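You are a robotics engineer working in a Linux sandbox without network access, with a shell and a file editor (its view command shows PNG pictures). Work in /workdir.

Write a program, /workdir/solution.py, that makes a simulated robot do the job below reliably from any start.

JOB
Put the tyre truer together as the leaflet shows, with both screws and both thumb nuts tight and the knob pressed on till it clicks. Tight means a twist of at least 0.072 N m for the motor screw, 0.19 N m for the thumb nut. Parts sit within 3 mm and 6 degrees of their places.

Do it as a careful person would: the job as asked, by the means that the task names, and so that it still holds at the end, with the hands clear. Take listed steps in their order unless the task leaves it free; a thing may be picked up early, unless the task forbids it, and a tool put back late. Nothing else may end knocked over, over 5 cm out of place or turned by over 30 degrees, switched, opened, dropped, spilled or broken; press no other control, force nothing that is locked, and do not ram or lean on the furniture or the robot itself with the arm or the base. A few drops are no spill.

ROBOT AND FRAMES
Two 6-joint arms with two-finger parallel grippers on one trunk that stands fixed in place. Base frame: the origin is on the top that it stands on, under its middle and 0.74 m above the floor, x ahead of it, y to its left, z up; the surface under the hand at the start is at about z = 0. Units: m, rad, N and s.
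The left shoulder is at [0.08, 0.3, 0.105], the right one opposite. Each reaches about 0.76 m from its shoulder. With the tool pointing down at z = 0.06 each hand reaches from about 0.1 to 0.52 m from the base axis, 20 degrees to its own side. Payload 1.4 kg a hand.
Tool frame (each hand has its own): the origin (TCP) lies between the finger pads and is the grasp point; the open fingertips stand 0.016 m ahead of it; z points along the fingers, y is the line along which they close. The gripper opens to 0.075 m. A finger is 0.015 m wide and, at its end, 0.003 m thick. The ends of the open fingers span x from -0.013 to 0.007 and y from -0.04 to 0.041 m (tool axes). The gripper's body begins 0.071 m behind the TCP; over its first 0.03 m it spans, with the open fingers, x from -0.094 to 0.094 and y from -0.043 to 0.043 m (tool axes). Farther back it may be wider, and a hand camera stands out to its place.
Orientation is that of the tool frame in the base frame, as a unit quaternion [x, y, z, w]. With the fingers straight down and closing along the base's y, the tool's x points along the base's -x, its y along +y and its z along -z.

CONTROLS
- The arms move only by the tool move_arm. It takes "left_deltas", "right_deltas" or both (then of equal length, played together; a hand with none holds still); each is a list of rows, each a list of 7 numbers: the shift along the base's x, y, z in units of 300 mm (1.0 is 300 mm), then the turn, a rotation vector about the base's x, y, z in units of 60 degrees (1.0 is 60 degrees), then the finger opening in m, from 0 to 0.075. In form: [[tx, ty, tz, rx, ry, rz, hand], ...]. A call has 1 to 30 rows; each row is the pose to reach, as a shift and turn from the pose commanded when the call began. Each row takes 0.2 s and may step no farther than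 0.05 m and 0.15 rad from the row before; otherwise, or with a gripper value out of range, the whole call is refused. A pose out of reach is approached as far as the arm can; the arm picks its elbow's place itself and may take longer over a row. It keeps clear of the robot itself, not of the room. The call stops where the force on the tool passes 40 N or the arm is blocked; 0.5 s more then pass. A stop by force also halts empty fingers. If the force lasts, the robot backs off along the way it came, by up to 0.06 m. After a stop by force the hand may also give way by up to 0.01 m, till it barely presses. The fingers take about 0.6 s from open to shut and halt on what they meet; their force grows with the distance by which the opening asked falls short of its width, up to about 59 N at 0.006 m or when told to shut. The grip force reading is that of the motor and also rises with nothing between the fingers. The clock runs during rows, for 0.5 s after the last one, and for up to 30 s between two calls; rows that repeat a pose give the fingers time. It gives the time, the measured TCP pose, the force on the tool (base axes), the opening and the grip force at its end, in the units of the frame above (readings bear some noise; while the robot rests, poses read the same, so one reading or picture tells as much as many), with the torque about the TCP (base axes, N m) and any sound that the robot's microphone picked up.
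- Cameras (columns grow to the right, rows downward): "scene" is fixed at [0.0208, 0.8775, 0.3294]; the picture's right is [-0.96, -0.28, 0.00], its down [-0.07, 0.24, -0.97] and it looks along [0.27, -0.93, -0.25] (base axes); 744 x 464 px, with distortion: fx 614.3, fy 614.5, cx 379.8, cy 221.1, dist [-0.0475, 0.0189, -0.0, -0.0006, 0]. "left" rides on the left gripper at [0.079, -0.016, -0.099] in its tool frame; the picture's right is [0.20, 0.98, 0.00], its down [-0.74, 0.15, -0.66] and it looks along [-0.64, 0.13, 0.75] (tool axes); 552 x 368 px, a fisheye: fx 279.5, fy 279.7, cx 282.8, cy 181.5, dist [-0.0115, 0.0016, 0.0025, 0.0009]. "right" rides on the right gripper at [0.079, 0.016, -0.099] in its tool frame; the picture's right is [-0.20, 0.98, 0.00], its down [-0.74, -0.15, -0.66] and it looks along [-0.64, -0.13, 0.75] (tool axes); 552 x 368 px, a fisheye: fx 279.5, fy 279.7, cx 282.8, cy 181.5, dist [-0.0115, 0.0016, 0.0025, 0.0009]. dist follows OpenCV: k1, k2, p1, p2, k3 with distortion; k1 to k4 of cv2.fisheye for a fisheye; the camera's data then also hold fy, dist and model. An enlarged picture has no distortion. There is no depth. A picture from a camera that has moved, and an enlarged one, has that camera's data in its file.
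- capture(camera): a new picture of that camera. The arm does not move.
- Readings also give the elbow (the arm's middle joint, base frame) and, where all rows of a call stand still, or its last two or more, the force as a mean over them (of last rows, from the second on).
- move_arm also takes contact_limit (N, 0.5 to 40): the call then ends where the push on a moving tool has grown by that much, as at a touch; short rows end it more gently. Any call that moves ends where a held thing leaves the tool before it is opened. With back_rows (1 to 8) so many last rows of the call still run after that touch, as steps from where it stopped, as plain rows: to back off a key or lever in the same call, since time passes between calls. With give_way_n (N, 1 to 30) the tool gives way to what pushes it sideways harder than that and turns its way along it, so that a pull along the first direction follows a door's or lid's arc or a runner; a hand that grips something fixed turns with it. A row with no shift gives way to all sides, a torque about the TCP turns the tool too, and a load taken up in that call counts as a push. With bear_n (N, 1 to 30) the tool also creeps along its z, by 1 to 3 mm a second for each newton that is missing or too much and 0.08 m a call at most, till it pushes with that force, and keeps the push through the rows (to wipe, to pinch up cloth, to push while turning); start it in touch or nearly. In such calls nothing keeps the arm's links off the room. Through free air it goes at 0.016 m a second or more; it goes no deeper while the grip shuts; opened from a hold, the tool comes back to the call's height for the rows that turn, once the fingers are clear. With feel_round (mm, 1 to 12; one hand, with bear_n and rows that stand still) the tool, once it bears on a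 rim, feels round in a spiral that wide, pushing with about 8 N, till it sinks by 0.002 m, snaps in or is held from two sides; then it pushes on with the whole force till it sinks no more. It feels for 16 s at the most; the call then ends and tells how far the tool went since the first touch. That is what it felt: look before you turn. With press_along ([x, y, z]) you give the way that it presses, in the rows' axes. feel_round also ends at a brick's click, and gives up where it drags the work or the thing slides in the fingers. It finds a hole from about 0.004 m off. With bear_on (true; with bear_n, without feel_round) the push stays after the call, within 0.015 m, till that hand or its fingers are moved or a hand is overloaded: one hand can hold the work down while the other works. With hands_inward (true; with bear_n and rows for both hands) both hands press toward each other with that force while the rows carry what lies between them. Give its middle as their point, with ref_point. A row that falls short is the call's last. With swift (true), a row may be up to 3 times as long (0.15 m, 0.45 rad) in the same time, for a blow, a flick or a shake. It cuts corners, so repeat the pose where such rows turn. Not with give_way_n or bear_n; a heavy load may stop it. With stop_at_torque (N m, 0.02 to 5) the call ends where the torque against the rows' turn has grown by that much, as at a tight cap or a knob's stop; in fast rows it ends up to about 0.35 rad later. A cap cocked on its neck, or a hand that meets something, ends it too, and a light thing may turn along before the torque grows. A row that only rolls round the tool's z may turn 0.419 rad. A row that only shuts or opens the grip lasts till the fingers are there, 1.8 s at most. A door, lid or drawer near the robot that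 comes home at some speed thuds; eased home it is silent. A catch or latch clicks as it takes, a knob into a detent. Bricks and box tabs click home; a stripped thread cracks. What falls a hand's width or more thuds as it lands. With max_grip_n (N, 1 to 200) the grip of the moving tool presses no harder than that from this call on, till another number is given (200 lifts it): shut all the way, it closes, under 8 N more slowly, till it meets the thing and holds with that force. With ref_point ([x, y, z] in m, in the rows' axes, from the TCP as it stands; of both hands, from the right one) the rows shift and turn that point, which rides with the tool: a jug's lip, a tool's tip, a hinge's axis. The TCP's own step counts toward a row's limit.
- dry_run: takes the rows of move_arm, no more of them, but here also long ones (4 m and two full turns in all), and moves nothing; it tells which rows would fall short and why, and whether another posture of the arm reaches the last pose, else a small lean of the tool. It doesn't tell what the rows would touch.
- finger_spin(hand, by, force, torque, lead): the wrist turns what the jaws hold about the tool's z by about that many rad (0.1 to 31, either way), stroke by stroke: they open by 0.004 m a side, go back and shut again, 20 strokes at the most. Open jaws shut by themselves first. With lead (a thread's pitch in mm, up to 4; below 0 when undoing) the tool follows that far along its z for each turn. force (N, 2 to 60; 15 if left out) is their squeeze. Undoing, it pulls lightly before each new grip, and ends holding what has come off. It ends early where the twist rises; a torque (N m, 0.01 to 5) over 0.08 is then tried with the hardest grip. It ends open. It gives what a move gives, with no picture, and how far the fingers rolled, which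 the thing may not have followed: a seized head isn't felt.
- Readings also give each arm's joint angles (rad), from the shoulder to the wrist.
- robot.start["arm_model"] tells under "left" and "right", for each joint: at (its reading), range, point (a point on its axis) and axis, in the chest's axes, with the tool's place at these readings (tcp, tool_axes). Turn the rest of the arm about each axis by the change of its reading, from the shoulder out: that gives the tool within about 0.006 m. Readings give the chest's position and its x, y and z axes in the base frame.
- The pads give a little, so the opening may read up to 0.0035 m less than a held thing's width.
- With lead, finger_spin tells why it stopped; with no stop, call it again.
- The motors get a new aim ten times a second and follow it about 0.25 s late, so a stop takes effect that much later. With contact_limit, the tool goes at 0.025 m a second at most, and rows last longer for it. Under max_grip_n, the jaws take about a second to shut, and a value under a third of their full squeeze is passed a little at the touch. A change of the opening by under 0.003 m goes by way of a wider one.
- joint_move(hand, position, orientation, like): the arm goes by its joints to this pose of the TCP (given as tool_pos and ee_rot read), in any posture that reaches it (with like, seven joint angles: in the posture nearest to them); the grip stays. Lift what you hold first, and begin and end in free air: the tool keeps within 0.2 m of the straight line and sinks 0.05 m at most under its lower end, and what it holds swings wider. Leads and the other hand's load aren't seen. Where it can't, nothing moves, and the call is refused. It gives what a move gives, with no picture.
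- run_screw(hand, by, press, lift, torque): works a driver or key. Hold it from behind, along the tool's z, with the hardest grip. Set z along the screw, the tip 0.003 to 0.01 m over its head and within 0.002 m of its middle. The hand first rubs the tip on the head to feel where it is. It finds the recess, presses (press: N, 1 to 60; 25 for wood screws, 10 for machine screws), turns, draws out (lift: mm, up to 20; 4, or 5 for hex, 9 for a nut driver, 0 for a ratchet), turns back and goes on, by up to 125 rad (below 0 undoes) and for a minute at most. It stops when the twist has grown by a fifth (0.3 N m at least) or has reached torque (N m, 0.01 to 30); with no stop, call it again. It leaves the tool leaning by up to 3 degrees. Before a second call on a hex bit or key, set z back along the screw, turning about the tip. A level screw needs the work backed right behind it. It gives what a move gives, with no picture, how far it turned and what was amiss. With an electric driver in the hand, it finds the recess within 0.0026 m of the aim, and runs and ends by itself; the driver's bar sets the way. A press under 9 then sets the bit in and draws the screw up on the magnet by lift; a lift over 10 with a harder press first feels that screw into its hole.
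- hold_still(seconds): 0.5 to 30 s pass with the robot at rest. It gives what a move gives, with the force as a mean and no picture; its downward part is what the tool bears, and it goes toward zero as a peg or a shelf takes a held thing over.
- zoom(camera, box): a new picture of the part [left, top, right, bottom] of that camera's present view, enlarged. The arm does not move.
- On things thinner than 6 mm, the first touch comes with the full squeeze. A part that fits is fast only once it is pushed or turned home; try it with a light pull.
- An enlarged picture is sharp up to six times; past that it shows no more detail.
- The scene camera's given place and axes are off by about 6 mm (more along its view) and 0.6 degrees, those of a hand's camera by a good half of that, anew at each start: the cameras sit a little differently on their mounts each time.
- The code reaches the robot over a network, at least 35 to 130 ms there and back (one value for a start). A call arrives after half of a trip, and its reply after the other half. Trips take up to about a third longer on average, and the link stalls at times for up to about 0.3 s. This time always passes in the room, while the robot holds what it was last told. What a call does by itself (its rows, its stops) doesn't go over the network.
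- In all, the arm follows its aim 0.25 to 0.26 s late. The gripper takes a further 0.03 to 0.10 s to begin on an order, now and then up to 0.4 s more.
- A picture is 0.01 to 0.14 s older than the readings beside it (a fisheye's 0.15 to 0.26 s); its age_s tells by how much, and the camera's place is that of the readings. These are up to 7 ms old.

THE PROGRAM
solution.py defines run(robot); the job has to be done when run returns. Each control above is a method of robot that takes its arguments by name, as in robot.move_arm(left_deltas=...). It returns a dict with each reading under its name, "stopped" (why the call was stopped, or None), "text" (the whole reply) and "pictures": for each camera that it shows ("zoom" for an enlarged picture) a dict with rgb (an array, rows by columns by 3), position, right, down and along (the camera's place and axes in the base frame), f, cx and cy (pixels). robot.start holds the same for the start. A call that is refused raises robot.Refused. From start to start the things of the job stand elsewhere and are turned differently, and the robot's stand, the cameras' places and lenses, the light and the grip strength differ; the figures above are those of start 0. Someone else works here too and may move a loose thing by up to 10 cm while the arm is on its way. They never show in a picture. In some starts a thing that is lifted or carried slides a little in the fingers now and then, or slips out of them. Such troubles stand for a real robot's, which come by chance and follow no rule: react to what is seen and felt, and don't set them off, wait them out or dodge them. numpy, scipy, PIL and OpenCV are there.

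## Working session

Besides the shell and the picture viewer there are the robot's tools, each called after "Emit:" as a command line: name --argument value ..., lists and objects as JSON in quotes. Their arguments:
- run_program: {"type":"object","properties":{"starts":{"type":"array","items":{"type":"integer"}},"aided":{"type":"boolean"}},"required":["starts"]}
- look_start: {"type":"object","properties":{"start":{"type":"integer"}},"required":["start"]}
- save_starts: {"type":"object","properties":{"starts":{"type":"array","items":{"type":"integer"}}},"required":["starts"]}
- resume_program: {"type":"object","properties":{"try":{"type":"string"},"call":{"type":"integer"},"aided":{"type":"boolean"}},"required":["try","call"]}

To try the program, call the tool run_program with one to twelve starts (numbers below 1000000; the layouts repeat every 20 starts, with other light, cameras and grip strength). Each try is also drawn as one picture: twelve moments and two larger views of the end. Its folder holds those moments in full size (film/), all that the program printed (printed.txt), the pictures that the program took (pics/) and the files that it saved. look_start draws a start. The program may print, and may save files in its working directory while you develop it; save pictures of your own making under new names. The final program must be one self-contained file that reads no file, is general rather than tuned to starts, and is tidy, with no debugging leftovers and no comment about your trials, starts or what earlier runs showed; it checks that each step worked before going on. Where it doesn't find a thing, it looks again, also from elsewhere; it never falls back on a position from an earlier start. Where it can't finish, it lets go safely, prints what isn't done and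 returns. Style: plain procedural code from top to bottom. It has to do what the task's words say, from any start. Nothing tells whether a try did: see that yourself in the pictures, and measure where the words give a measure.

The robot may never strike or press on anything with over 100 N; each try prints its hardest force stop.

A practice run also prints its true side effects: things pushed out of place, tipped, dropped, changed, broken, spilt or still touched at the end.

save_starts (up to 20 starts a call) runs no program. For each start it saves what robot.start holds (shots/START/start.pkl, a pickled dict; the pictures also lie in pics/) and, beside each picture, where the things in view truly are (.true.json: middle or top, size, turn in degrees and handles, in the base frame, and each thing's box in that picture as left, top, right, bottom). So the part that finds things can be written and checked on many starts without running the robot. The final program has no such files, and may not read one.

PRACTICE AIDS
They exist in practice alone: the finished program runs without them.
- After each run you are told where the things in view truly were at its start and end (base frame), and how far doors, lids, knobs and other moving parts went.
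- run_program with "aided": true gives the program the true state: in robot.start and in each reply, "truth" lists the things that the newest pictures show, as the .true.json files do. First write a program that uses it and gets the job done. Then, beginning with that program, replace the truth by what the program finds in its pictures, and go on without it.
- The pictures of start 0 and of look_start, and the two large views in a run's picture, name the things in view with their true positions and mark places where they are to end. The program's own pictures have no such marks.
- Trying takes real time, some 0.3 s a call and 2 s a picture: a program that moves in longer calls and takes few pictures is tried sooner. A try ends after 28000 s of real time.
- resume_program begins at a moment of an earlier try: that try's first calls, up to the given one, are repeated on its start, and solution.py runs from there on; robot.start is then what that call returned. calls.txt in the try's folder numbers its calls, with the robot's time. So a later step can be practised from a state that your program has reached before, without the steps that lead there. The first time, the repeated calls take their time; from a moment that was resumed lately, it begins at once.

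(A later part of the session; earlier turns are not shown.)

View /workdir/tmp/a.png

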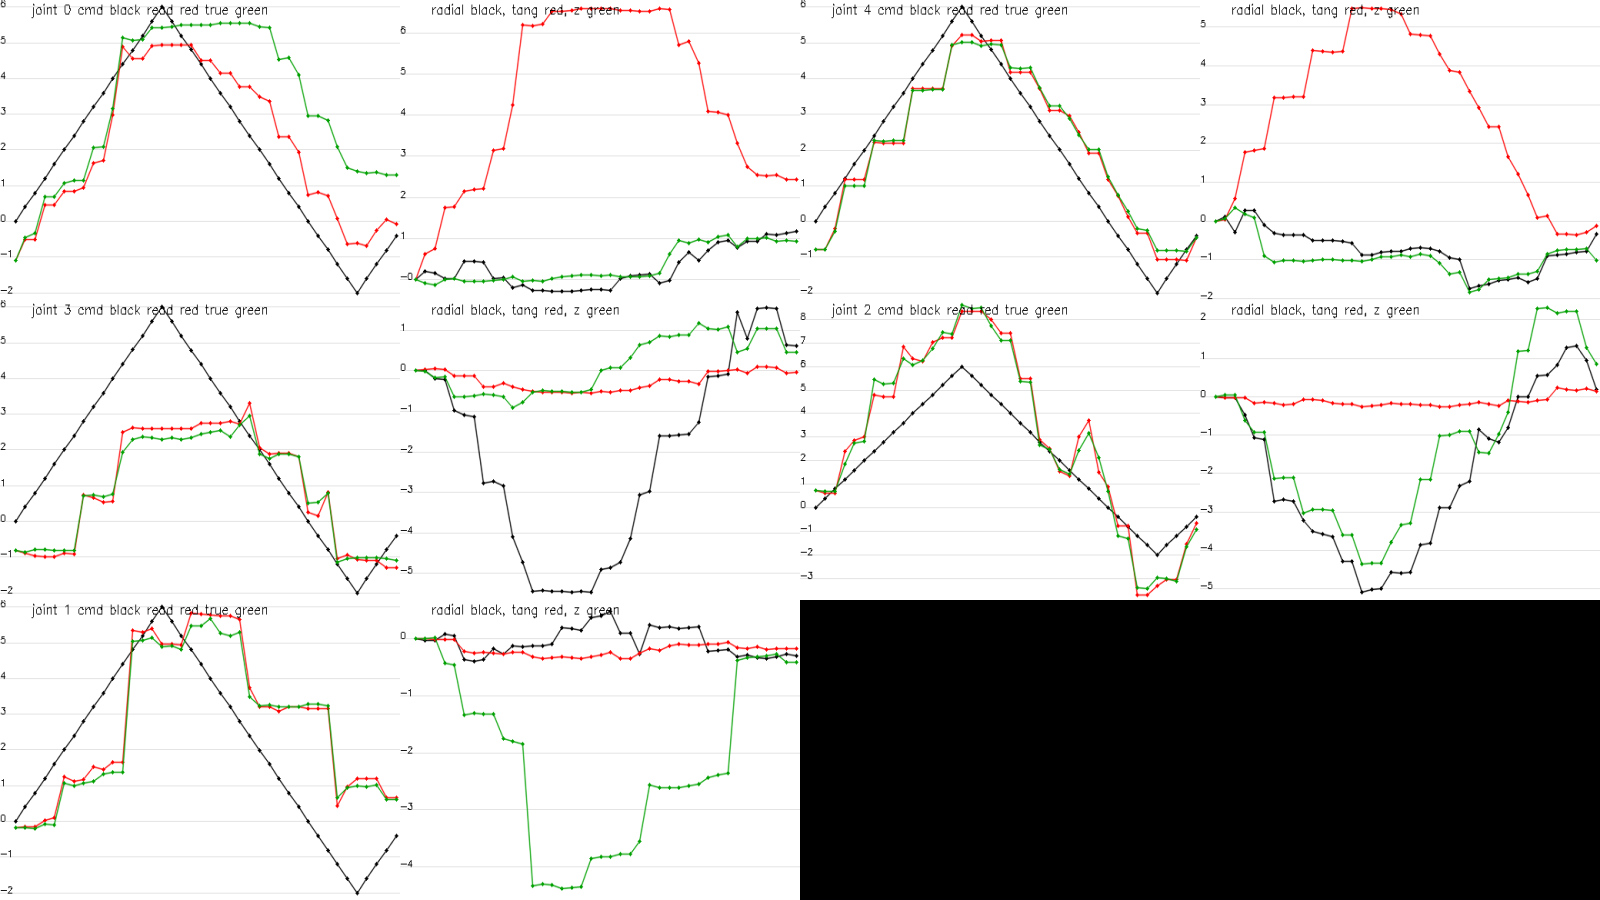

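```bash
cd /workdir && ls . mod exp tmp && wc -l mod/* exp/*
```

```text
.:
build.py
data
exp
lib.py
mod
pics
runs
shots
solution.py
src
start0
tmp

exp:
common.py
e1.py
e2.py
e3.py
e4.py
e5.py

mod:
a_geom.py
b_see.py
c_arm.py
d_parts.py
f_move.py

tmp:
a.png
b.png
fing.py
fit1.py
fit2.py
fit3.py
kin0.py
last.sh
m0.png
plot.py
show.py
survey.py
t.py
  129 mod/a_geom.py
  283 mod/b_see.py
  236 mod/c_arm.py
   47 mod/d_parts.py
   58 mod/f_move.py
  122 exp/common.py
   31 exp/e1.py
   20 exp/e2.py
   20 exp/e3.py
   23 exp/e4.py
   14 exp/e5.py
  983 total
```

```bash
cd /workdir && cat mod/a_geom.py mod/b_see.py
```

```text
import cv2
import numpy as np
from scipy.spatial import ConvexHull
from scipy.spatial.transform import Rotation

# ---------------------------------------------------------------- poses and arm kinematics

SIDE = {'left': 1.0, 'right': -1.0}
JOINT_LOW = np.array([-2.5, -1.53, -1.15, -3.107, -1.53, -2.059])
JOINT_HIGH = np.array([2.5, 2.05, 1.479, -0.035, 1.53, 2.059])
FLIP = np.diag([-1.0, 1.0, -1.0])
UP = np.array([0.0, 0.0, 1.0])
MM = 0.001
MAT_Z = 0.006


def rx(a):
    c, s = np.cos(a), np.sin(a)
    return np.array([[1, 0, 0], [0, c, -s], [0, s, c]])


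def ry(a):
    c, s = np.cos(a), np.sin(a)
    return np.array([[c, 0, s], [0, 1, 0], [-s, 0, c]])


def rz(a):
    c, s = np.cos(a), np.sin(a)
    return np.array([[c, -s, 0], [s, c, 0], [0, 0, 1]])


def turn(v):
    return cv2.Rodrigues(np.array(v, float))[0]


def rotvec(R):
    return Rotation.from_matrix(R).as_rotvec()


def pose(R=np.eye(3), p=(0, 0, 0)):
    T = np.eye(4)
    T[:3, :3], T[:3, 3] = R, p
    return T


def inv(T):
    return pose(T[:3, :3].T, -T[:3, :3].T @ T[:3, 3])


def apply(T, P):
    return np.asarray(P) @ T[:3, :3].T + T[:3, 3]


def shifted(T, v):
    return pose(T[:3, :3], T[:3, 3] + v)


def nudge(T, d):
    """T shifted by d[:3] and turned by d[3:] about its own origin, in the outer axes."""
    return pose(turn(d[3:]) @ T[:3, :3], T[:3, 3] + d[:3])


def offset(A, B):
    """The nudge that takes B to A."""
    return np.r_[A[:3, 3] - B[:3, 3], rotvec(A[:3, :3] @ B[:3, :3].T)]


def swung(T, centre, v):
    """T turned by the rotation vector v about a point."""
    R = turn(v)
    return pose(R, centre - R @ centre) @ T


def heading(T):
    return np.arctan2(T[1, 0], T[0, 0])


def tilt(T):
    return np.arccos(np.clip(T[2, 2], -1, 1))


def norm(v):
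    return np.linalg.norm(v, axis=-1)


def shoulder(hand):
    return np.array([0.06, 0.3 * SIDE[hand], 0.105])


def chain(hand, a):
    """Tool pose, joint points and joint axes at the joint angles a."""
    R0, p0 = rz(a[0]), shoulder(hand)
    R1, p1 = R0 @ ry(a[1]), p0 + R0[:, 0] * 0.02
    R2, p2 = R1 @ ry(a[2]), p1 + R1[:, 2] * 0.264
    R3, p3 = R2 @ ry(a[3]), p2 + R2 @ [0.245, 0, 0.06]
    R5, p4 = R3 @ rx(a[4]) @ rz(a[5]), p3 - R3[:, 2] * 0.074
    T = pose(R5 @ FLIP, p4 + R5 @ [-0.044, 0, -0.1665])
    return T, np.array([p0, p1, p2, p3, p4, p4]), np.array([R0[:, 2], R0[:, 1], R0[:, 1], R0[:, 1], R3[:, 0], R5[:, 2]])


def fk(hand, a):
    return chain(hand, a)[0]


def ik(hand, T):
    """Joint angles for a tool pose, or None beyond the arm's length."""
    R5 = T[:3, :3] @ FLIP
    w = T[:3, 3] - R5 @ [-0.044, 0, -0.1665] - shoulder(hand)
    a0 = np.arctan2(w[1], w[0])
    M = rz(-a0) @ R5
    pitch = np.arctan2(M[0, 2], M[2, 2])
    r, z = np.hypot(w[0], w[1]) - 0.02 + 0.074 * np.sin(pitch), w[2] + 0.074 * np.cos(pitch)
    upper, fore = 0.264, np.hypot(0.245, 0.06)
    c = (r * r + z * z - upper ** 2 - fore ** 2) / (2 * upper * fore)
    if abs(c) > 1:
        return None
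    a1 = np.arctan2(r, z) - np.arctan2(fore * np.sqrt(1 - c * c), upper + fore * c)
    a2 = np.arccos(c) - np.arctan2(0.245, 0.06)
    return np.array([a0, a1, a2, pitch - a1 - a2, -np.arcsin(np.clip(M[1, 2], -1, 1)), np.arctan2(M[1, 0], M[1, 1])])


def hand_pose(p, yaw=0.0, lean=0.0, toward=0.0):
    """Fingers down at p, then tipped by lean so that they point along the bearing toward."""
    return pose(rz(toward) @ ry(-lean) @ rz(yaw - toward) @ FLIP, p)


def bearing(hand, p):
    d = p[:2] - shoulder(hand)[:2]
    return np.arctan2(d[1], d[0])


# ---------------------------------------------------------------- pictures and the mat's grid

GRID = 0.05


def project(pic, P):
    """Pixels of points given in the camera's axes."""
    return P[..., :2] / np.maximum(P[..., 2:], MM) * pic['f'] + [pic['cx'], pic['cy']]


def sample(img, uv):
    m = uv.reshape(uv.shape[0], -1, 2).astype(np.float32)
    return cv2.remap(img, m[..., 0], m[..., 1], cv2.INTER_LINEAR).reshape(uv.shape[:-1] + img.shape[2:])


def inside(pic, uv, margin=3):
    return ((uv > margin) & (uv < np.array(pic['rgb'].shape[1::-1]) - 1 - margin)).all(-1)


def mat_mask(pic):
    f = cv2.GaussianBlur(pic['rgb'].astype(np.float32), (0, 0), 1.0) + 8
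    green = np.minimum(np.log(f[..., 1] / f[..., 0]) - 0.12, np.log(f[..., 1] / f[..., 2]))
    return ((green > 0.03) & (f[..., 1] > 38)).astype(np.uint8)


def top_view(pic, img, T, corner, size, res, z=MAT_Z):
    """The picture as seen from above on the plane at z; rows run along x, columns along y."""
    K = np.array([[pic['f'], 0, pic['cx']], [0, pic['f'], pic['cy']], [0, 0, 1]])
    H = K @ (inv(T) @ np.array([[0, res, corner[0]], [res, 0, corner[1]], [0, 0, z], [0, 0, 1]]))[:3]
    out = cv2.warpPerspective(img, H, (size[1], size[0]), flags=cv2.INTER_LINEAR | cv2.WARP_INVERSE_MAP)
    out[H[2, 0] * np.arange(size[1]) + H[2, 1] * np.arange(size[0])[:, None] + H[2, 2] < 0.01] = 0
    return out


def grid_points(pic, T):
    """Points on the mat's heavy lines: rays in camera axes, the axis across each line, strength."""
    n, corner = 520, T[:2, 3] - 0.26
    light = top_view(pic, np.log(pic['rgb'][..., :2].astype(np.float32).mean(2) + 10), T, corner, (n, n), MM)
    clear = cv2.erode(top_view(pic, mat_mask(pic), T, corner, (n, n), MM), np.ones((9, 9), np.uint8), borderValue=0) > 0
    rays, axes, power = [], [], []
    for axis, (img, ok) in enumerate([(light, clear), (light.T.copy(), clear.T)]):
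        s = cv2.GaussianBlur(img, (9, 7), sigmaX=3, sigmaY=0.7)
        ridge = np.minimum(s - np.roll(s, 3, 0), s - np.roll(s, -3, 0))
        before, after = np.roll(s, 1, 0), np.roll(s, -1, 0)
        peak = ok & (s > before) & (s >= after) & (ridge > 0.012) & (np.arange(n) % 3 == 0)
        i, j = np.nonzero(peak & (ridge >= cv2.dilate(ridge * ok, np.ones((27, 1), np.uint8))))
        fine = i + 0.5 * (before - after)[i, j] / (before + after - 2 * s)[i, j]
        xy = np.c_[fine, j] if axis == 0 else np.c_[j, fine]
        rays.append(apply(inv(T), np.c_[xy * MM + corner, np.full(len(i), MAT_Z)]))
        axes.append(np.full(len(i), axis))
        power.append(np.minimum(ridge[i, j], 0.08))
    return np.vstack(rays), np.concatenate(axes), np.concatenate(power)


def fit_grid(pic, T, origin):
    """Camera pose near T that puts the heavy lines on the grid through origin, and its information matrix."""
    prior, total = np.diag(np.repeat([0.012 ** -2, 0.06 ** -2], 3)), np.zeros(6)
    coarse = [(8, 0.12), (8, 0.14), (6, 0.17), (5, 0.2), (4, 0.3), (3, 0.3), (2, 0.3), (1, 0.3)]
    fine = [(2, 0.3), (1, 0.3), (0.7, 0.3), (0.5, 0.3), (0.5, 0.3)]
    for stages in (coarse, fine):
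        rays, axis, power = grid_points(pic, T)
        if len(rays) < 60:
            return None
        k = np.arange(len(axis))
        for tolerance, radius in stages:
            v = rays @ T[:3, :3].T
            v *= ((MAT_Z - T[2, 3]) / v[:, 2])[:, None]
            flat = norm(v[:, :2])
            w = power / 0.05 * np.exp(-(flat / max(radius, np.percentile(flat, 30))) ** 4)
            across = (v + T[:3, 3])[k, axis] - origin[axis]
            if not total.any():
                wave = w * np.exp(2j * np.pi * across / GRID)
                phase = np.array([np.angle(wave[axis == a].sum()) for a in (0, 1)]) / (2 * np.pi) * GRID
                T, across = shifted(T, np.r_[-phase, 0]), across - phase[axis]
            error = (across + GRID / 2) % GRID - GRID / 2
            n = np.eye(3)[axis]
            n[:, 2] = -v[k, axis] / v[:, 2]
            J = np.c_[n, np.cross(v, n)]
            sigma = 0.006 * norm(v) * norm(n) * (1 + tolerance / 2)
            w = w / (1 + (error / (tolerance * MM)) ** 2) ** 2 / sigma ** 2
            H = J.T @ (J * w[:, None])
            step = -np.linalg.solve(H + prior, J.T @ (w * error) + prior @ total)
            T, total = nudge(T, step), total + step
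    good = np.abs(error) < MM
    if min((good & (axis == a)).sum() for a in (0, 1)) < 40 or power[good].sum() < 0.6 * power.sum():
        return None
    return T, H


# ---------------------------------------------------------------- solids and their outlines (sizes in mm)

def box(x0, x1, y0, y1, z0, z1, look=''):
    return dict(kind='box', lo=np.array([x0, y0, z0]) * MM, hi=np.array([x1, y1, z1]) * MM, look=look)


def rod(axis, at, a0, a1, r0, r1=None, look=''):
    """A cylinder or cone along one of the axes."""
    return dict(kind='rod', axis=axis, c=np.insert(np.array(at, float), axis, 0) * MM, a=(a0 * MM, a1 * MM),
                r=(r0 * MM, (r0 if r1 is None else r1) * MM), look=look)


def hole(at, z, r):
    return dict(kind='hole', c=np.array([*at, z]) * MM, r=r * MM, look='')


def line(a, b):
    return dict(kind='line', a=np.array(a) * MM, b=np.array(b) * MM, look='')


def hull(corners):
    """A convex solid that only hides what lies behind it."""
    return dict(kind='hull', planes=np.unique(ConvexHull(np.array(corners) * MM).equations.round(6), axis=0), look='')


def spaced(length, gap, least=1):
    n = max(least, int(length / gap + 0.4137))
    return (np.arange(n)[:, None] + 0.5) / n


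def outline(solid, eye, gap):
    """Points and tangents of those edges of a solid that face the eye."""
    E, points, tangents = np.eye(3), [np.zeros((0, 3))], [np.zeros((0, 3))]

    def segment(a, b):
        u = spaced(norm(b - a), gap)
        points.append(a + u * (b - a))
        tangents.append(np.tile((b - a) / norm(b - a), (len(u), 1)))

    def circle(centre, axis, r, facing):
        t = 2 * np.pi * spaced(2 * np.pi * r, gap, 16)
        n = np.cos(t) * E[(axis + 1) % 3] + np.sin(t) * E[(axis + 2) % 3]
        n = n[facing(centre + r * n, n)]
        points.append(centre + r * n)
        tangents.append(np.cross(E[axis], n))

    if solid['kind'] == 'line':
        segment(solid['a'], solid['b'])
    elif solid['kind'] == 'hole' and eye[2] > solid['c'][2]:
        circle(solid['c'], 2, solid['r'], lambda p, n: np.ones(len(p), bool))
    elif solid['kind'] == 'box':
        ends, front = np.array([solid['lo'], solid['hi']]), np.array([eye < solid['lo'], eye > solid['hi']])
        for k in range(3):
            i, j = (k + 1) % 3, (k + 2) % 3
            for si, sj in ((0, 0), (0, 1), (1, 0), (1, 1)):
                if front[si, i] or front[sj, j]:
                    corner = ends[si, i] * E[i] + ends[sj, j] * E[j]
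                    segment(corner + ends[0, k] * E[k], corner + ends[1, k] * E[k])
    elif solid['kind'] == 'rod':
        k, (a0, a1), (r0, r1) = solid['axis'], solid['a'], solid['r']
        slope, foot, head = (r0 - r1) / (a1 - a0), solid['c'] + a0 * E[k], solid['c'] + a1 * E[k]
        for centre, r, cap in ((foot, r0, eye[k] < a0), (head, r1, eye[k] > a1)):
            circle(centre, k, r, lambda p, n: cap | (((eye - p) * (n + slope * E[k])).sum(1) > 0))
        v, i, j = eye - foot, (k + 1) % 3, (k + 2) % 3
        c = (r0 - slope * v[k]) / max(np.hypot(v[i], v[j]), 1e-6)
        for t in np.arctan2(v[j], v[i]) + np.arccos(c) * np.array([-1, 1]) if abs(c) < 0.95 else ():
            n = np.cos(t) * E[i] + np.sin(t) * E[j]
            segment(foot + r0 * n, head + r1 * n)
    return np.vstack(points), np.vstack(tangents)


def entry(solid, eye, D, grow=0.0):
    """Where the rays eye + t D first enter a solid; inf for those that miss it."""
    with np.errstate(divide='ignore', invalid='ignore'):
        if solid['kind'] == 'box':
            a, b = (solid['lo'] - grow - eye) / D, (solid['hi'] + grow - eye) / D
            t0, t1 = np.minimum(a, b).max(1), np.maximum(a, b).min(1)
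        elif solid['kind'] == 'rod':
            k = solid['axis']
            o, d = np.delete(eye - solid['c'], k), np.delete(D, k, 1)
            A, B = (d * d).sum(1), d @ o
            root = np.sqrt(B * B - A * (o @ o - (min(solid['r']) + grow) ** 2))
            a, b = (solid['a'][0] - grow - eye[k]) / D[:, k], (solid['a'][1] + grow - eye[k]) / D[:, k]
            t0, t1 = np.maximum((-B - root) / A, np.minimum(a, b)), np.minimum((-B + root) / A, np.maximum(a, b))
        elif solid['kind'] == 'hull':
            rate = D @ solid['planes'][:, :3].T
            t = (grow - solid['planes'] @ np.r_[eye, 1]) / rate
            t0, t1 = np.where(rate < 0, t, -np.inf).max(1), np.where(rate > 0, t, np.inf).min(1)
        else:
            return np.full(len(D), np.inf)
        return np.where((t0 < t1) & (t0 > 0), t0, np.inf)


def hidden(model, O, eye, P, grow):
    """Which of the points P the model at the pose O hides from the eye."""
    eye, P = apply(inv(O), eye), apply(inv(O), P)
    out = np.zeros(len(P), bool)
    for solid in model:
        out |= entry(solid, eye, P - eye, grow) < 1
    return out


def seen_edges(pic, model, O, others, gap):
    """Points and tangents, in the model's axes, of the edges that the picture shows."""
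    eye = pic['T'][:3, 3]
    parts = [outline(s, apply(inv(O), eye), gap) for s in model if s['look'] != 'vague']
    P, tangent = np.vstack([q[0] for q in parts]), np.vstack([q[1] for q in parts])
    ok = inside(pic, project(pic, apply(inv(pic['T']) @ O, P)), 6)
    P, tangent = P[ok], tangent[ok]
    ok = ~hidden(model, O, eye, apply(O, P), -0.2 * MM)
    for other, at in [*others, *pic.get('fingers', ())]:
        ok &= ~hidden(other, at, eye, apply(O, P), 0.4 * MM)
    return P[ok], tangent[ok]


def image_normals(pic, P, tangent):
    uv = project(pic, P)
    t = project(pic, P + 1e-4 * tangent) - uv
    return uv, np.stack([-t[..., 1], t[..., 0]], -1) / (norm(t)[..., None] + 1e-12)


def tone(pic):
    if 'tone' not in pic:
        pic['tone'] = cv2.GaussianBlur(np.sqrt(pic['rgb'].astype(np.float32) / 255), (0, 0), 0.7)
    return pic['tone']


def find_edges(pic, uv, normal, reach):
    """Offset along its normal, in pixels, and strength of the likeliest edge near each point."""
    s = np.arange(-reach - 1.5, reach + 1.75, 0.5)
    along = np.c_[-normal[:, 1], normal[:, 0]]
    spots = (uv[:, None, None] + s[:, None, None] * normal[:, None, None]
             + np.array([-2.0, 0, 2.0])[:, None] * along[:, None, None])
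    profile = sample(tone(pic), spots).mean(2)
    step, s = norm(profile[:, 4:] - profile[:, :-4]), s[2:-2]
    peak = np.zeros_like(step, bool)
    peak[:, 1:-1] = (step[:, 1:-1] > step[:, :-2]) & (step[:, 1:-1] >= step[:, 2:])
    score = np.where(peak, np.sqrt(step) * np.exp(-0.5 * (s / (0.7 * reach)) ** 2), 0)
    j, k = np.clip(score.argmax(1), 1, len(s) - 2), np.arange(len(uv))
    a, b, c = step[k, j - 1], step[k, j], step[k, j + 1]
    return s[j] + 0.25 * np.clip((a - c) / np.minimum(a + c - 2 * b, -1e-6), -2, 2), np.where(score.max(1) > 0, b, 0)


def fit_edges(pics, model, O, spread, reaches=(2, 1.4, 1, 0.7, 0.5, 0.4), others=(), gap=MM, anchor=None):
    """Pose of a model near O from its edges, and the share of them that the pictures bear out.

    spread: how far (m, rad; outer axes) the pose may be from the anchor. reaches: search widths in mm.
    """
    anchor = O if anchor is None else anchor
    prior, share = np.diag(np.maximum(spread, 1e-7) ** -2.0), 0.0
    for stage, reach in enumerate(reaches):
        if stage % 3 == 0:
            edges = [seen_edges(pic, model, O, others, gap) for pic in pics]
        H, g, found = prior.copy(), -prior @ offset(O, anchor), []
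        for pic, (P, tangent) in zip(pics, edges):
            if len(P) < 4:
                continue
            M = inv(pic['T']) @ O
            Q = apply(M, P)
            uv, normal = image_normals(pic, Q, tangent @ M[:3, :3].T)
            scale = pic['f'] / np.median(Q[:, 2])
            width = max(reach * MM * scale, 2.0)
            error, strength = find_edges(pic, uv, normal, width)
            push = np.c_[normal, -(normal * Q[:, :2]).sum(1) / Q[:, 2]] * (pic['f'] / Q[:, 2:]) @ pic['T'][:3, :3].T
            J = np.c_[push, np.cross(P @ O[:3, :3].T, push)]
            w = np.clip((strength - 0.02) / 0.1, 0, 1) / (1 + (error / (0.35 * width)) ** 2) ** 2
            w /= 1 + (0.25 * MM * scale) ** 2
            H, g = H + J.T @ (J * w[:, None]), g + J.T @ (w * error)
            found.append((strength > 0.03) & (np.abs(error) < max(0.25 * MM * scale, 1.0)))
        if not found:
            return O, 0.0
        O, share = nudge(O, np.linalg.solve(H, g)), np.concatenate(found).mean()
    return O, share


def search_edges(pics, model, poses, others=(), gap=MM, blur=0.4):
    """Of many poses close together, the one whose outline lies best on the pictures' edges."""
    stack, score = np.array(poses), np.zeros(len(poses))
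    middle = poses[np.argmin(norm(stack[:, :3, 3] - stack[:, :3, 3].mean(0)))]
    for pic in pics:
        P, tangent = seen_edges(pic, model, middle, others, gap)
        if len(P) < 4:
            continue
        M = inv(pic['T']) @ middle
        normal = image_normals(pic, apply(M, P), tangent @ M[:3, :3].T)[1]
        width = max(blur * MM * pic['f'] / np.median(apply(M, P)[:, 2]), 1.0)
        img = cv2.GaussianBlur(tone(pic), (0, 0), 0.6 * width)
        M = inv(pic['T']) @ stack
        uv = project(pic, P @ M[:, :3, :3].transpose(0, 2, 1) + M[:, None, :3, 3])
        contrast = norm(sample(img, uv + width * normal) - sample(img, uv - width * normal))
        score += (np.sqrt(np.minimum(contrast, 0.3)) * inside(pic, uv, width + 1)).sum(1)
    return poses[int(score.argmax())]
```

```bash
cd /workdir && cat mod/c_arm.py mod/d_parts.py mod/f_move.py
```

```text
# ---------------------------------------------------------------- the arms and where they truly are

OPEN = 0.075
FISHEYE_SIZE = (552, 368)
TRAVEL_Z = 0.135
# Errors of one arm: joint offsets, joint sag per N m, shift and turn of its foot, shift and turn of its tool.
ARM_SPREAD = np.r_[[0.03] * 6, 0.004, 0.008, 0.02, 0.02, [0.003] * 3, [0.004] * 3, [0.002] * 3, [0.008] * 3]
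MAT_SPREAD = np.array([0.015, 0.015, 0.03])
FIX_NOISE = np.diag(np.repeat([0.6 * MM, 0.002], 3) ** 2)
TIP_LINES = [((5.25, -0.05, 15.5), (-5.67, -0.2, 14.85)), ((-5.67, -0.2, 14.85), (-27.1, 0.35, -9)),
             ((6, 2.92, 14), (6, 7.09, -9)), ((5.25, 1.35, 16.5), (5.25, 2.55, 16.4))]
FINGER = [(16.5, -6, 5.5, 2.6), (-9, -27, 8, 7.1), (-50, -80, 9, 24)]

link, arms, mat = {}, {}, {}


class Trouble(Exception):
    """A step that cannot be done as things stand."""


def connect(robot):
    link.update(robot=robot, reply=robot.start)
    mat.update(origin=None, errors=np.zeros(2 * len(ARM_SPREAD) + 3), fixes=[],
               doubt=np.diag(np.r_[ARM_SPREAD, ARM_SPREAD, MAT_SPREAD] ** 2))
    for hand in SIDE:
        pic = robot.start['pictures'][hand]
        u, _, v = np.linalg.svd(np.array([pic['right'], pic['down'], pic['along']]).T)
        arms[hand] = dict(aim=read_pose(hand), jaws=OPEN, lens=(pic['f'], pic['cx'], pic['cy']), trim=np.zeros(6),
                          mount=inv(read_pose(hand)) @ pose(u @ v, pic['position']), fixed_at=np.zeros(6))


def reading(hand, name):
    return np.array(link['reply'][hand + '_' + name])


def read_pose(hand):
    return pose(Rotation.from_quat(reading(hand, 'ee_rot')).as_matrix(), reading(hand, 'tool_pos'))


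def gravity_load(hand, a):
    """Torques that the arm's weight puts on the four joints that sag."""
    T, at, axis = chain(hand, a)
    masses = [(1.5, (at[1] + at[2]) / 2), (1.0, (at[2] + at[3]) / 2), (0.4, at[3]), (1.0, 0.6 * at[4] + 0.4 * T[:3, 3])]
    return np.array([sum(9.8 * m * (axis[j, 1] * (p - at[j])[0] - axis[j, 0] * (p - at[j])[1]) for m, p in masses[j - 1:])
                     for j in (1, 2, 3, 4)])


def arm_errors(hand):
    """One arm's share of the estimated errors: its joints', the pose of its foot and that of its tool."""
    e, m = mat['errors'][(hand == 'right') * len(ARM_SPREAD):], mat['errors'][-3:]
    foot = pose(rz(m[2]), [m[0], m[1], 0]) @ shifted(swung(np.eye(4), shoulder(hand), e[13:16]), e[10:13])
    return e[:6], e[6:10], foot, nudge(np.eye(4), e[16:22])


def true_pose(hand, a, load):
    """Where the tool is at the read angles a, and how that pose depends on the errors."""
    bias, sag, foot, tool = arm_errors(hand)
    T, at, axis = chain(hand, a + bias + np.r_[0, sag * load, 0])
    T, at, axis = foot @ T @ tool, apply(foot, at), axis @ foot[:3, :3].T
    joints = np.vstack([np.cross(axis, T[:3, 3] - at).T, axis.T])
    whole = np.eye(6)
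    whole[:3, 3:] = np.cross(np.eye(3), T[:3, 3] - shoulder(hand)).T
    J, first = np.zeros((6, len(mat['errors']))), (hand == 'right') * len(ARM_SPREAD)
    J[:, first:first + len(ARM_SPREAD)] = np.c_[joints, joints[:, 1:5] * load, whole, np.kron(np.eye(2), T[:3, :3])]
    J[:, -3:] = np.c_[np.eye(6)[:, :2], np.r_[np.cross(UP, T[:3, 3]), UP]]
    return T, J


def angles_for(hand, T):
    """Read joint angles at which the tool truly has the pose T, or None."""
    bias, sag, foot, tool = arm_errors(hand)
    a = ik(hand, inv(foot) @ T @ inv(tool))
    return None if a is None else a - bias - np.r_[0, sag * gravity_load(hand, a - bias), 0]


def reachable(hand, T, margin=0.04):
    a = angles_for(hand, T)
    return a is not None and (a > JOINT_LOW + margin).all() and (a < JOINT_HIGH - margin).all()


def read_angles(hand):
    q, s = reading(hand, 'joint angles'), SIDE[hand]
    a = ik(hand, read_pose(hand))
    return np.array([-s * q[0], q[1], q[3] - np.pi / 2, q[4] - np.pi / 2, s * (q[5] - np.pi / 2), s * q[6]]) if a is None else a


def tool_pose(hand):
    """Best estimate of the tool's true pose; near the last fix, that fix decides."""
    a, arm = read_angles(hand), arms[hand]
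    near = np.exp(-(norm(a - arm['fixed_at']) / 0.4) ** 2)
    return nudge(true_pose(hand, a, gravity_load(hand, a))[0], near * arm['trim'])


def learn(hand, T, H):
    """Take in a measured tool pose, whose place is known only to whole cells of the grid."""
    a = read_angles(hand)
    load, noise = gravity_load(hand, a), np.linalg.inv(H) + FIX_NOISE
    expected, J = true_pose(hand, a, load)
    weight = np.linalg.inv(J @ mat['doubt'] @ J.T + noise)
    options = [shifted(T, GRID * np.array([i, j, 0])) for i in (-1, 0, 1) for j in (-1, 0, 1)]
    misfit = [offset(option, expected) @ weight @ offset(option, expected) for option in options]
    if min(misfit) > 300:
        return False
    T = options[int(np.argmin(misfit))]
    if all(h != hand or norm(b - a) > 0.08 for h, b, *_ in mat['fixes']):
        mat['fixes'].append((hand, a, load, T, np.linalg.inv(noise)))
        prior = np.diag(np.r_[ARM_SPREAD, ARM_SPREAD, MAT_SPREAD] ** -2)
        for _ in range(2 if len(mat['fixes']) < 30 else 1):
            A, g = prior.copy(), -prior @ mat['errors']
            for h, b, b_load, measured, W in mat['fixes']:
                expected, J = true_pose(h, b, b_load)
                A, g = A + J.T @ W @ J, g + J.T @ W @ offset(measured, expected)
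            mat.update(errors=mat['errors'] + np.linalg.solve(A, g), doubt=np.linalg.inv(A))
    residue = offset(T, true_pose(hand, a, load)[0])
    arms[hand].update(trim=np.linalg.solve(H + np.linalg.inv(4 * FIX_NOISE), H @ residue), fixed_at=a)
    return True


def finger_solids(gap):
    return [hull([(x, s * (y + gap / MM / 2), z) for z, x0, x1, thick in FINGER[i:i + 2] for x in (x0, x1) for y in (0, thick)])
            for s in (-1, 1) for i in (0, 1)]


def place_picture(pic, hand):
    T = tool_pose(hand)
    pic.update(T=T @ arms[hand]['mount'], tool=T, fingers=[(finger_solids(max(reading(hand, 'finger_gap'), 0)), T)])
    return pic


def zoom(hand, centre, half):
    """An enlarged picture; centre and half width are slopes from the camera's axis."""
    f, cx, cy = arms[hand]['lens']
    rim = np.array(centre) + half * np.array([[-1, 0], [1, 0], [0, -1], [0, 1]])
    r = np.maximum(norm(rim), 1e-6)[:, None]
    px = rim / r * np.arctan(r) * f + [cx, cy]
    size = FISHEYE_SIZE
    low, high = np.clip(px.min(0), 0, np.array(size) - 40), np.clip(px.max(0), 40, size)
    reply = link['robot'].zoom(camera=hand, box=[float(v) for v in (*low, *high)])
    return place_picture(dict(reply['pictures']['zoom']), hand)


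def look_at(hand, p, radius):
    c = apply(inv(tool_pose(hand) @ arms[hand]['mount']), p)
    return zoom(hand, c[:2] / c[2], max(radius / c[2], 0.165))


def fix(hand):
    """A wide picture, with the camera's pose measured on the mat's grid where enough of that shows."""
    pic = zoom(hand, (0, -0.05), 0.8)
    found = fit_grid(pic, pic['T'], np.zeros(2) if mat['origin'] is None else mat['origin'])
    pic['fixed'] = False
    if found:
        T, H = found
        if mat['origin'] is None:
            mat['origin'] = pic['T'][:2, 3] - T[:2, 3]
            T = shifted(T, np.r_[mat['origin'], 0])
        tool, lever = T @ inv(arms[hand]['mount']), np.eye(6)
        lever[:3, 3:] = np.cross(np.eye(3), T[:3, 3] - tool[:3, 3]).T
        pic['fixed'] = learn(hand, tool, lever.T @ H @ lever + np.eye(6))
    return place_picture(pic, hand)


def fingertip_offset(hand):
    """How far the open fingertips are, in the hand's own picture, from where its mount puts them."""
    mount = arms[hand]['mount']
    tip = apply(inv(mount), [0, 0, 0.008])
    pic = dict(zoom(hand, tip[:2] / tip[2], 0.42), T=mount, fingers=())
    model = [line(*[(x, s * (y + OPEN / MM / 2), z) for x, y, z in ends]) for s in (-1, 1) for ends in TIP_LINES]
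    steps = np.arange(-10.5, 10.6, 0.75) * MM
    tries = [pose(p=mount[:3, :3] @ [x, y, z]) for x in steps for y in steps for z in steps[::2]]
    O = search_edges([pic], model, tries)
    O, share = fit_edges([pic], model, O, [0.005] * 3 + [0] * 3, (0.8, 0.6, 0.4, 0.3), gap=0.5 * MM)
    return O[:3, 3], share


def record(hand, reply):
    """Keep a reply; after a call that was cut short, the command rests where the hand is."""
    link['reply'] = reply
    cut = bool(reply['stopped']) or any('out of reach' in key for key in reply)
    if cut:
        arms[hand]['aim'] = read_pose(hand)
    return not cut


def play(hand, aims, jaws=None, **options):
    """Run through commanded poses, one a row; False if that was cut short."""
    arm = arms[hand]
    arm['jaws'] = arm['jaws'] if jaws is None else float(np.clip(jaws, 0, OPEN))
    for first in range(0, len(aims), 30):
        part = aims[first:first + 30]
        rows = [[*map(float, offset(T, arm['aim']) / np.repeat([0.3, np.pi / 3], 3)), arm['jaws']] for T in part]
        arm['aim'] = part[-1]
        if not record(hand, link['robot'].move_arm(**{hand + '_deltas': rows}, **options)):
            return False
    return True


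def between(A, B, step=0.03, angle=0.11):
    """Poses after A, up to B, along a straight line."""
    d = offset(B, A)
    n = int(max(norm(d[:3]) / step, norm(d[3:]) / angle)) + 1
    return [nudge(A, d * i / n) for i in range(1, n + 1)]


def aims_for(hand, poses, start=None):
    """Commands that take the tool through true poses, given that the present command holds it at start."""
    ideal = [angles_for(hand, T) for T in [tool_pose(hand) if start is None else start, *poses]]
    if any(a is None for a in ideal):
        raise Trouble('a pose is out of reach')
    lag = offset(arms[hand]['aim'], fk(hand, ideal[0]))
    return [nudge(fk(hand, a), lag) for a in ideal[1:]]


def move(hand, *stops, step=0.03, rest=1, **options):
    """Take the tool in straight lines through true poses."""
    path = [tool_pose(hand)]
    for T in stops:
        path += between(path[-1], T, step)
    aims = aims_for(hand, path[1:])
    return play(hand, aims + aims[-1:] * rest, **options)


def set_jaws(hand, jaws, rows=3, **options):
    play(hand, [arms[hand]['aim']] * rows, jaws, **options)
    return float(reading(hand, 'finger_gap'))


def leaning(hand, p, yaw, least=0.0):
    """The most upright reachable pose at p."""
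    for lean in np.arange(least, 1.1, 0.04):
        T = hand_pose(p, yaw, lean, bearing(hand, p))
        if reachable(hand, T, 0.07):
            return T
    return None


# ---------------------------------------------------------------- the kit (mm; each part stands on z = 0)

def mirrored(make):
    return [solid for s in (-1, 1) for solid in make(s)]


def dowel(at):
    return [rod(2, at, 16, 25, 2.5, look='metal'), rod(2, at, 25, 27, 2.5, 1.3, 'metal')]


def post(s):
    y = sorted((21 * s, 31 * s))
    return [box(-18.8, 6, *y, 16, 39.7, 'red'), box(-18.8, -13.3, *y, 39.7, 46, 'red'), box(-8.5, 6, *y, 39.7, 46, 'red'),
            rod(2, (-1, 26 * s), 46, 73.2, 2.5, look='metal'), rod(2, (-1, 26 * s), 73.2, 74, 2.5, 2.15, 'metal')]


def wheel(s):
    return [rod(0, (0, 15.8), *sorted((31.5 * s, 36 * s)), 4.3, look='metal'),
            rod(0, (0, 15.8), *sorted((36 * s, 47 * s)), 11.3, look='dark')]


MODEL = {
    'bed': [box(-66, 66, -82, 82, 0, 16, 'metal'), box(20, 59, 36, 78, 16, 35.5, 'dark'),
            rod(2, (39, 57), 35.5, 44, 3, look='metal'), rod(2, (39, 57), 44, 46, 3, 1.8, 'metal'),
            hole((52, -18), 16, 2.3), hole((52, -58), 16, 2.3), *mirrored(post),
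            *dowel((20, -62)), *dowel((52, -38)), *dowel((-36, 38)), *dowel((-36, -38))],
    'knob': [rod(2, (0, 0), 0, 16, 11, look='white')],
    'motor': [box(-32, 32, -41, 8, 0, 4.6, 'red'), *[hole(at, 4.6, 2.7) for at in ((-20, 0), (0, 0), (20, 0), (24, -32))],
              box(-28, 6, -37.5, -19.5, 4.6, 17.6, 'red'), rod(0, (-28.5, 25.6), -41.3, -34.7, 17.5, look='metal'),
              rod(0, (-28.5, 25.6), -30, -22, 14, look='metal'), rod(0, (-28.5, 25.6), -22, -2, 14.1, look='yellow'),
              rod(0, (-28.5, 25.6), -2, 6, 14, look='metal'), rod(0, (-28.5, 25.6), 6, 12, 13.5, look='dark')],
    'screw': [rod(2, (0, 0), 0, 9.6, 2.5, look='metal'), rod(2, (0, 0), 9.6, 12.7, 4.35, look='metal'),
              rod(2, (0, 0), 12.7, 14.05, 4.35, 3.6, 'metal')],
    'spindle': [rod(0, (0, 15.8), -3.2, 3.2, 15.8, look='metal'), rod(0, (0, 15.8), -31.5, 31.5, 2, look='metal'),
                *mirrored(wheel)],
    'clamp': [box(-35, 35, -12.5, 12.5, 12.1, 18.7, 'red'), box(-32, -20, -12, 12, 0, 12.1, 'red'),
              box(20, 32, -12, 12, 0, 12.1, 'red'), hole((-26, 5.5), 18.7, 2.8), hole((26, 5.5), 18.7, 2.8)],
    'nut': [rod(2, (0, 0), 0, 4, 6, look='vague'), rod(2, (0, 0), 4, 14.2, 12.3, look='brass'), hole((0, 0), 14.2, 2.5)],
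    'block': [box(-54, 54, -9.4, 9.4, 0, 37.5, 'dark'), box(-54, -30, -0.4, 13.7, 12, 38.3, 'orange'),
              box(30, 54, -0.4, 13.7, 12, 38.3, 'orange')],
}


def on_bed(x, y, z, degrees=-90):
    return pose(rz(np.radians(degrees)), np.array([x, y, z]) * MM)


# ---------------------------------------------------------------- getting about

def raised(hand, T, z):
    """T lifted to the height z and tipped outward as little as the arm needs."""
    p = np.r_[T[:2, 3], z]
    axis = -rz(bearing(hand, p))[:, 1]
    for lean in np.arange(0, 1.2, 0.03):
        lifted = pose(turn(lean * axis) @ T[:3, :3], p)
        if reachable(hand, lifted, 0.02):
            return lifted
    raise Trouble('a pose is out of reach')


def column(hand, T, z):
    """Poses straight up from T to the height z."""
    n = int(max(z - T[2, 3], 0) / 0.02 + 0.9)
    return [T] + [raised(hand, T, T[2, 3] + (z - T[2, 3]) * (i + 1) / n) for i in range(n)]


def route(hand, A, B, z):
    """True poses from A up to the height z, across by the joints and down to B."""
    rise, fall = column(hand, A, z), column(hand, B, z)[::-1]
    a, b = ik(hand, rise[-1]), ik(hand, fall[0])
    a, b = angles_for(hand, rise[-1]), angles_for(hand, fall[0])
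    n = int(max(np.abs(b - a).max() / 0.1, norm(offset(rise[-1], fall[0])[:3]) / 0.035)) + 1
    across = [true_pose(hand, c, gravity_load(hand, c))[0] for c in np.linspace(a, b, n + 1)[1:-1]]
    return rise[1:] + [T if T[2, 3] > z else raised(hand, T, z) for T in across] + fall


def travel(hand, T, z=TRAVEL_Z, jaws=None):
    path = [tool_pose(hand)]
    for stop in route(hand, path[0], T, z):
        path += between(path[-1], stop, 0.045, 0.14)
    aims = aims_for(hand, path[1:], fk_true(hand))
    if not play(hand, aims + aims[-1:], jaws):
        raise Trouble('the arm was stopped on its way')


def fk_true(hand):
    """The true pose that the present command stands for, with half of the arm's lag put down to friction."""
    a = read_angles(hand)
    lag = offset(arms[hand]['aim'], read_pose(hand))
    return nudge(true_pose(hand, a, gravity_load(hand, a))[0], 0.5 * lag)


def park(hand):
    travel(hand, leaning(hand, np.array([0.25, 0.42 * SIDE[hand], 0.17]), 0.5 * SIDE[hand]))


def approach(hand, goal, lift):
    """Come to a commanded pose from above and always from the same side, so that the joints' play is taken up alike."""
    side = rz(bearing(hand, goal[:3, 3]))[:, 1]
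    aims = [nudge(goal, np.r_[side * s * 0.006 + UP * lift * u, 0, 0, 0.04 * s]) for s, u in
            ((1, 1), (1, 1), (0.5, 0.9), (0, 0.8), (0, 0.55), (0, 0.3), (0, 0.12), (0, 0), (0, 0))]
    first = between(arms[hand]['aim'], shifted(arms[hand]['aim'], UP * 0.5 * lift)) + between(arms[hand]['aim'], aims[0])[:-1]
    return play(hand, first + aims)
```

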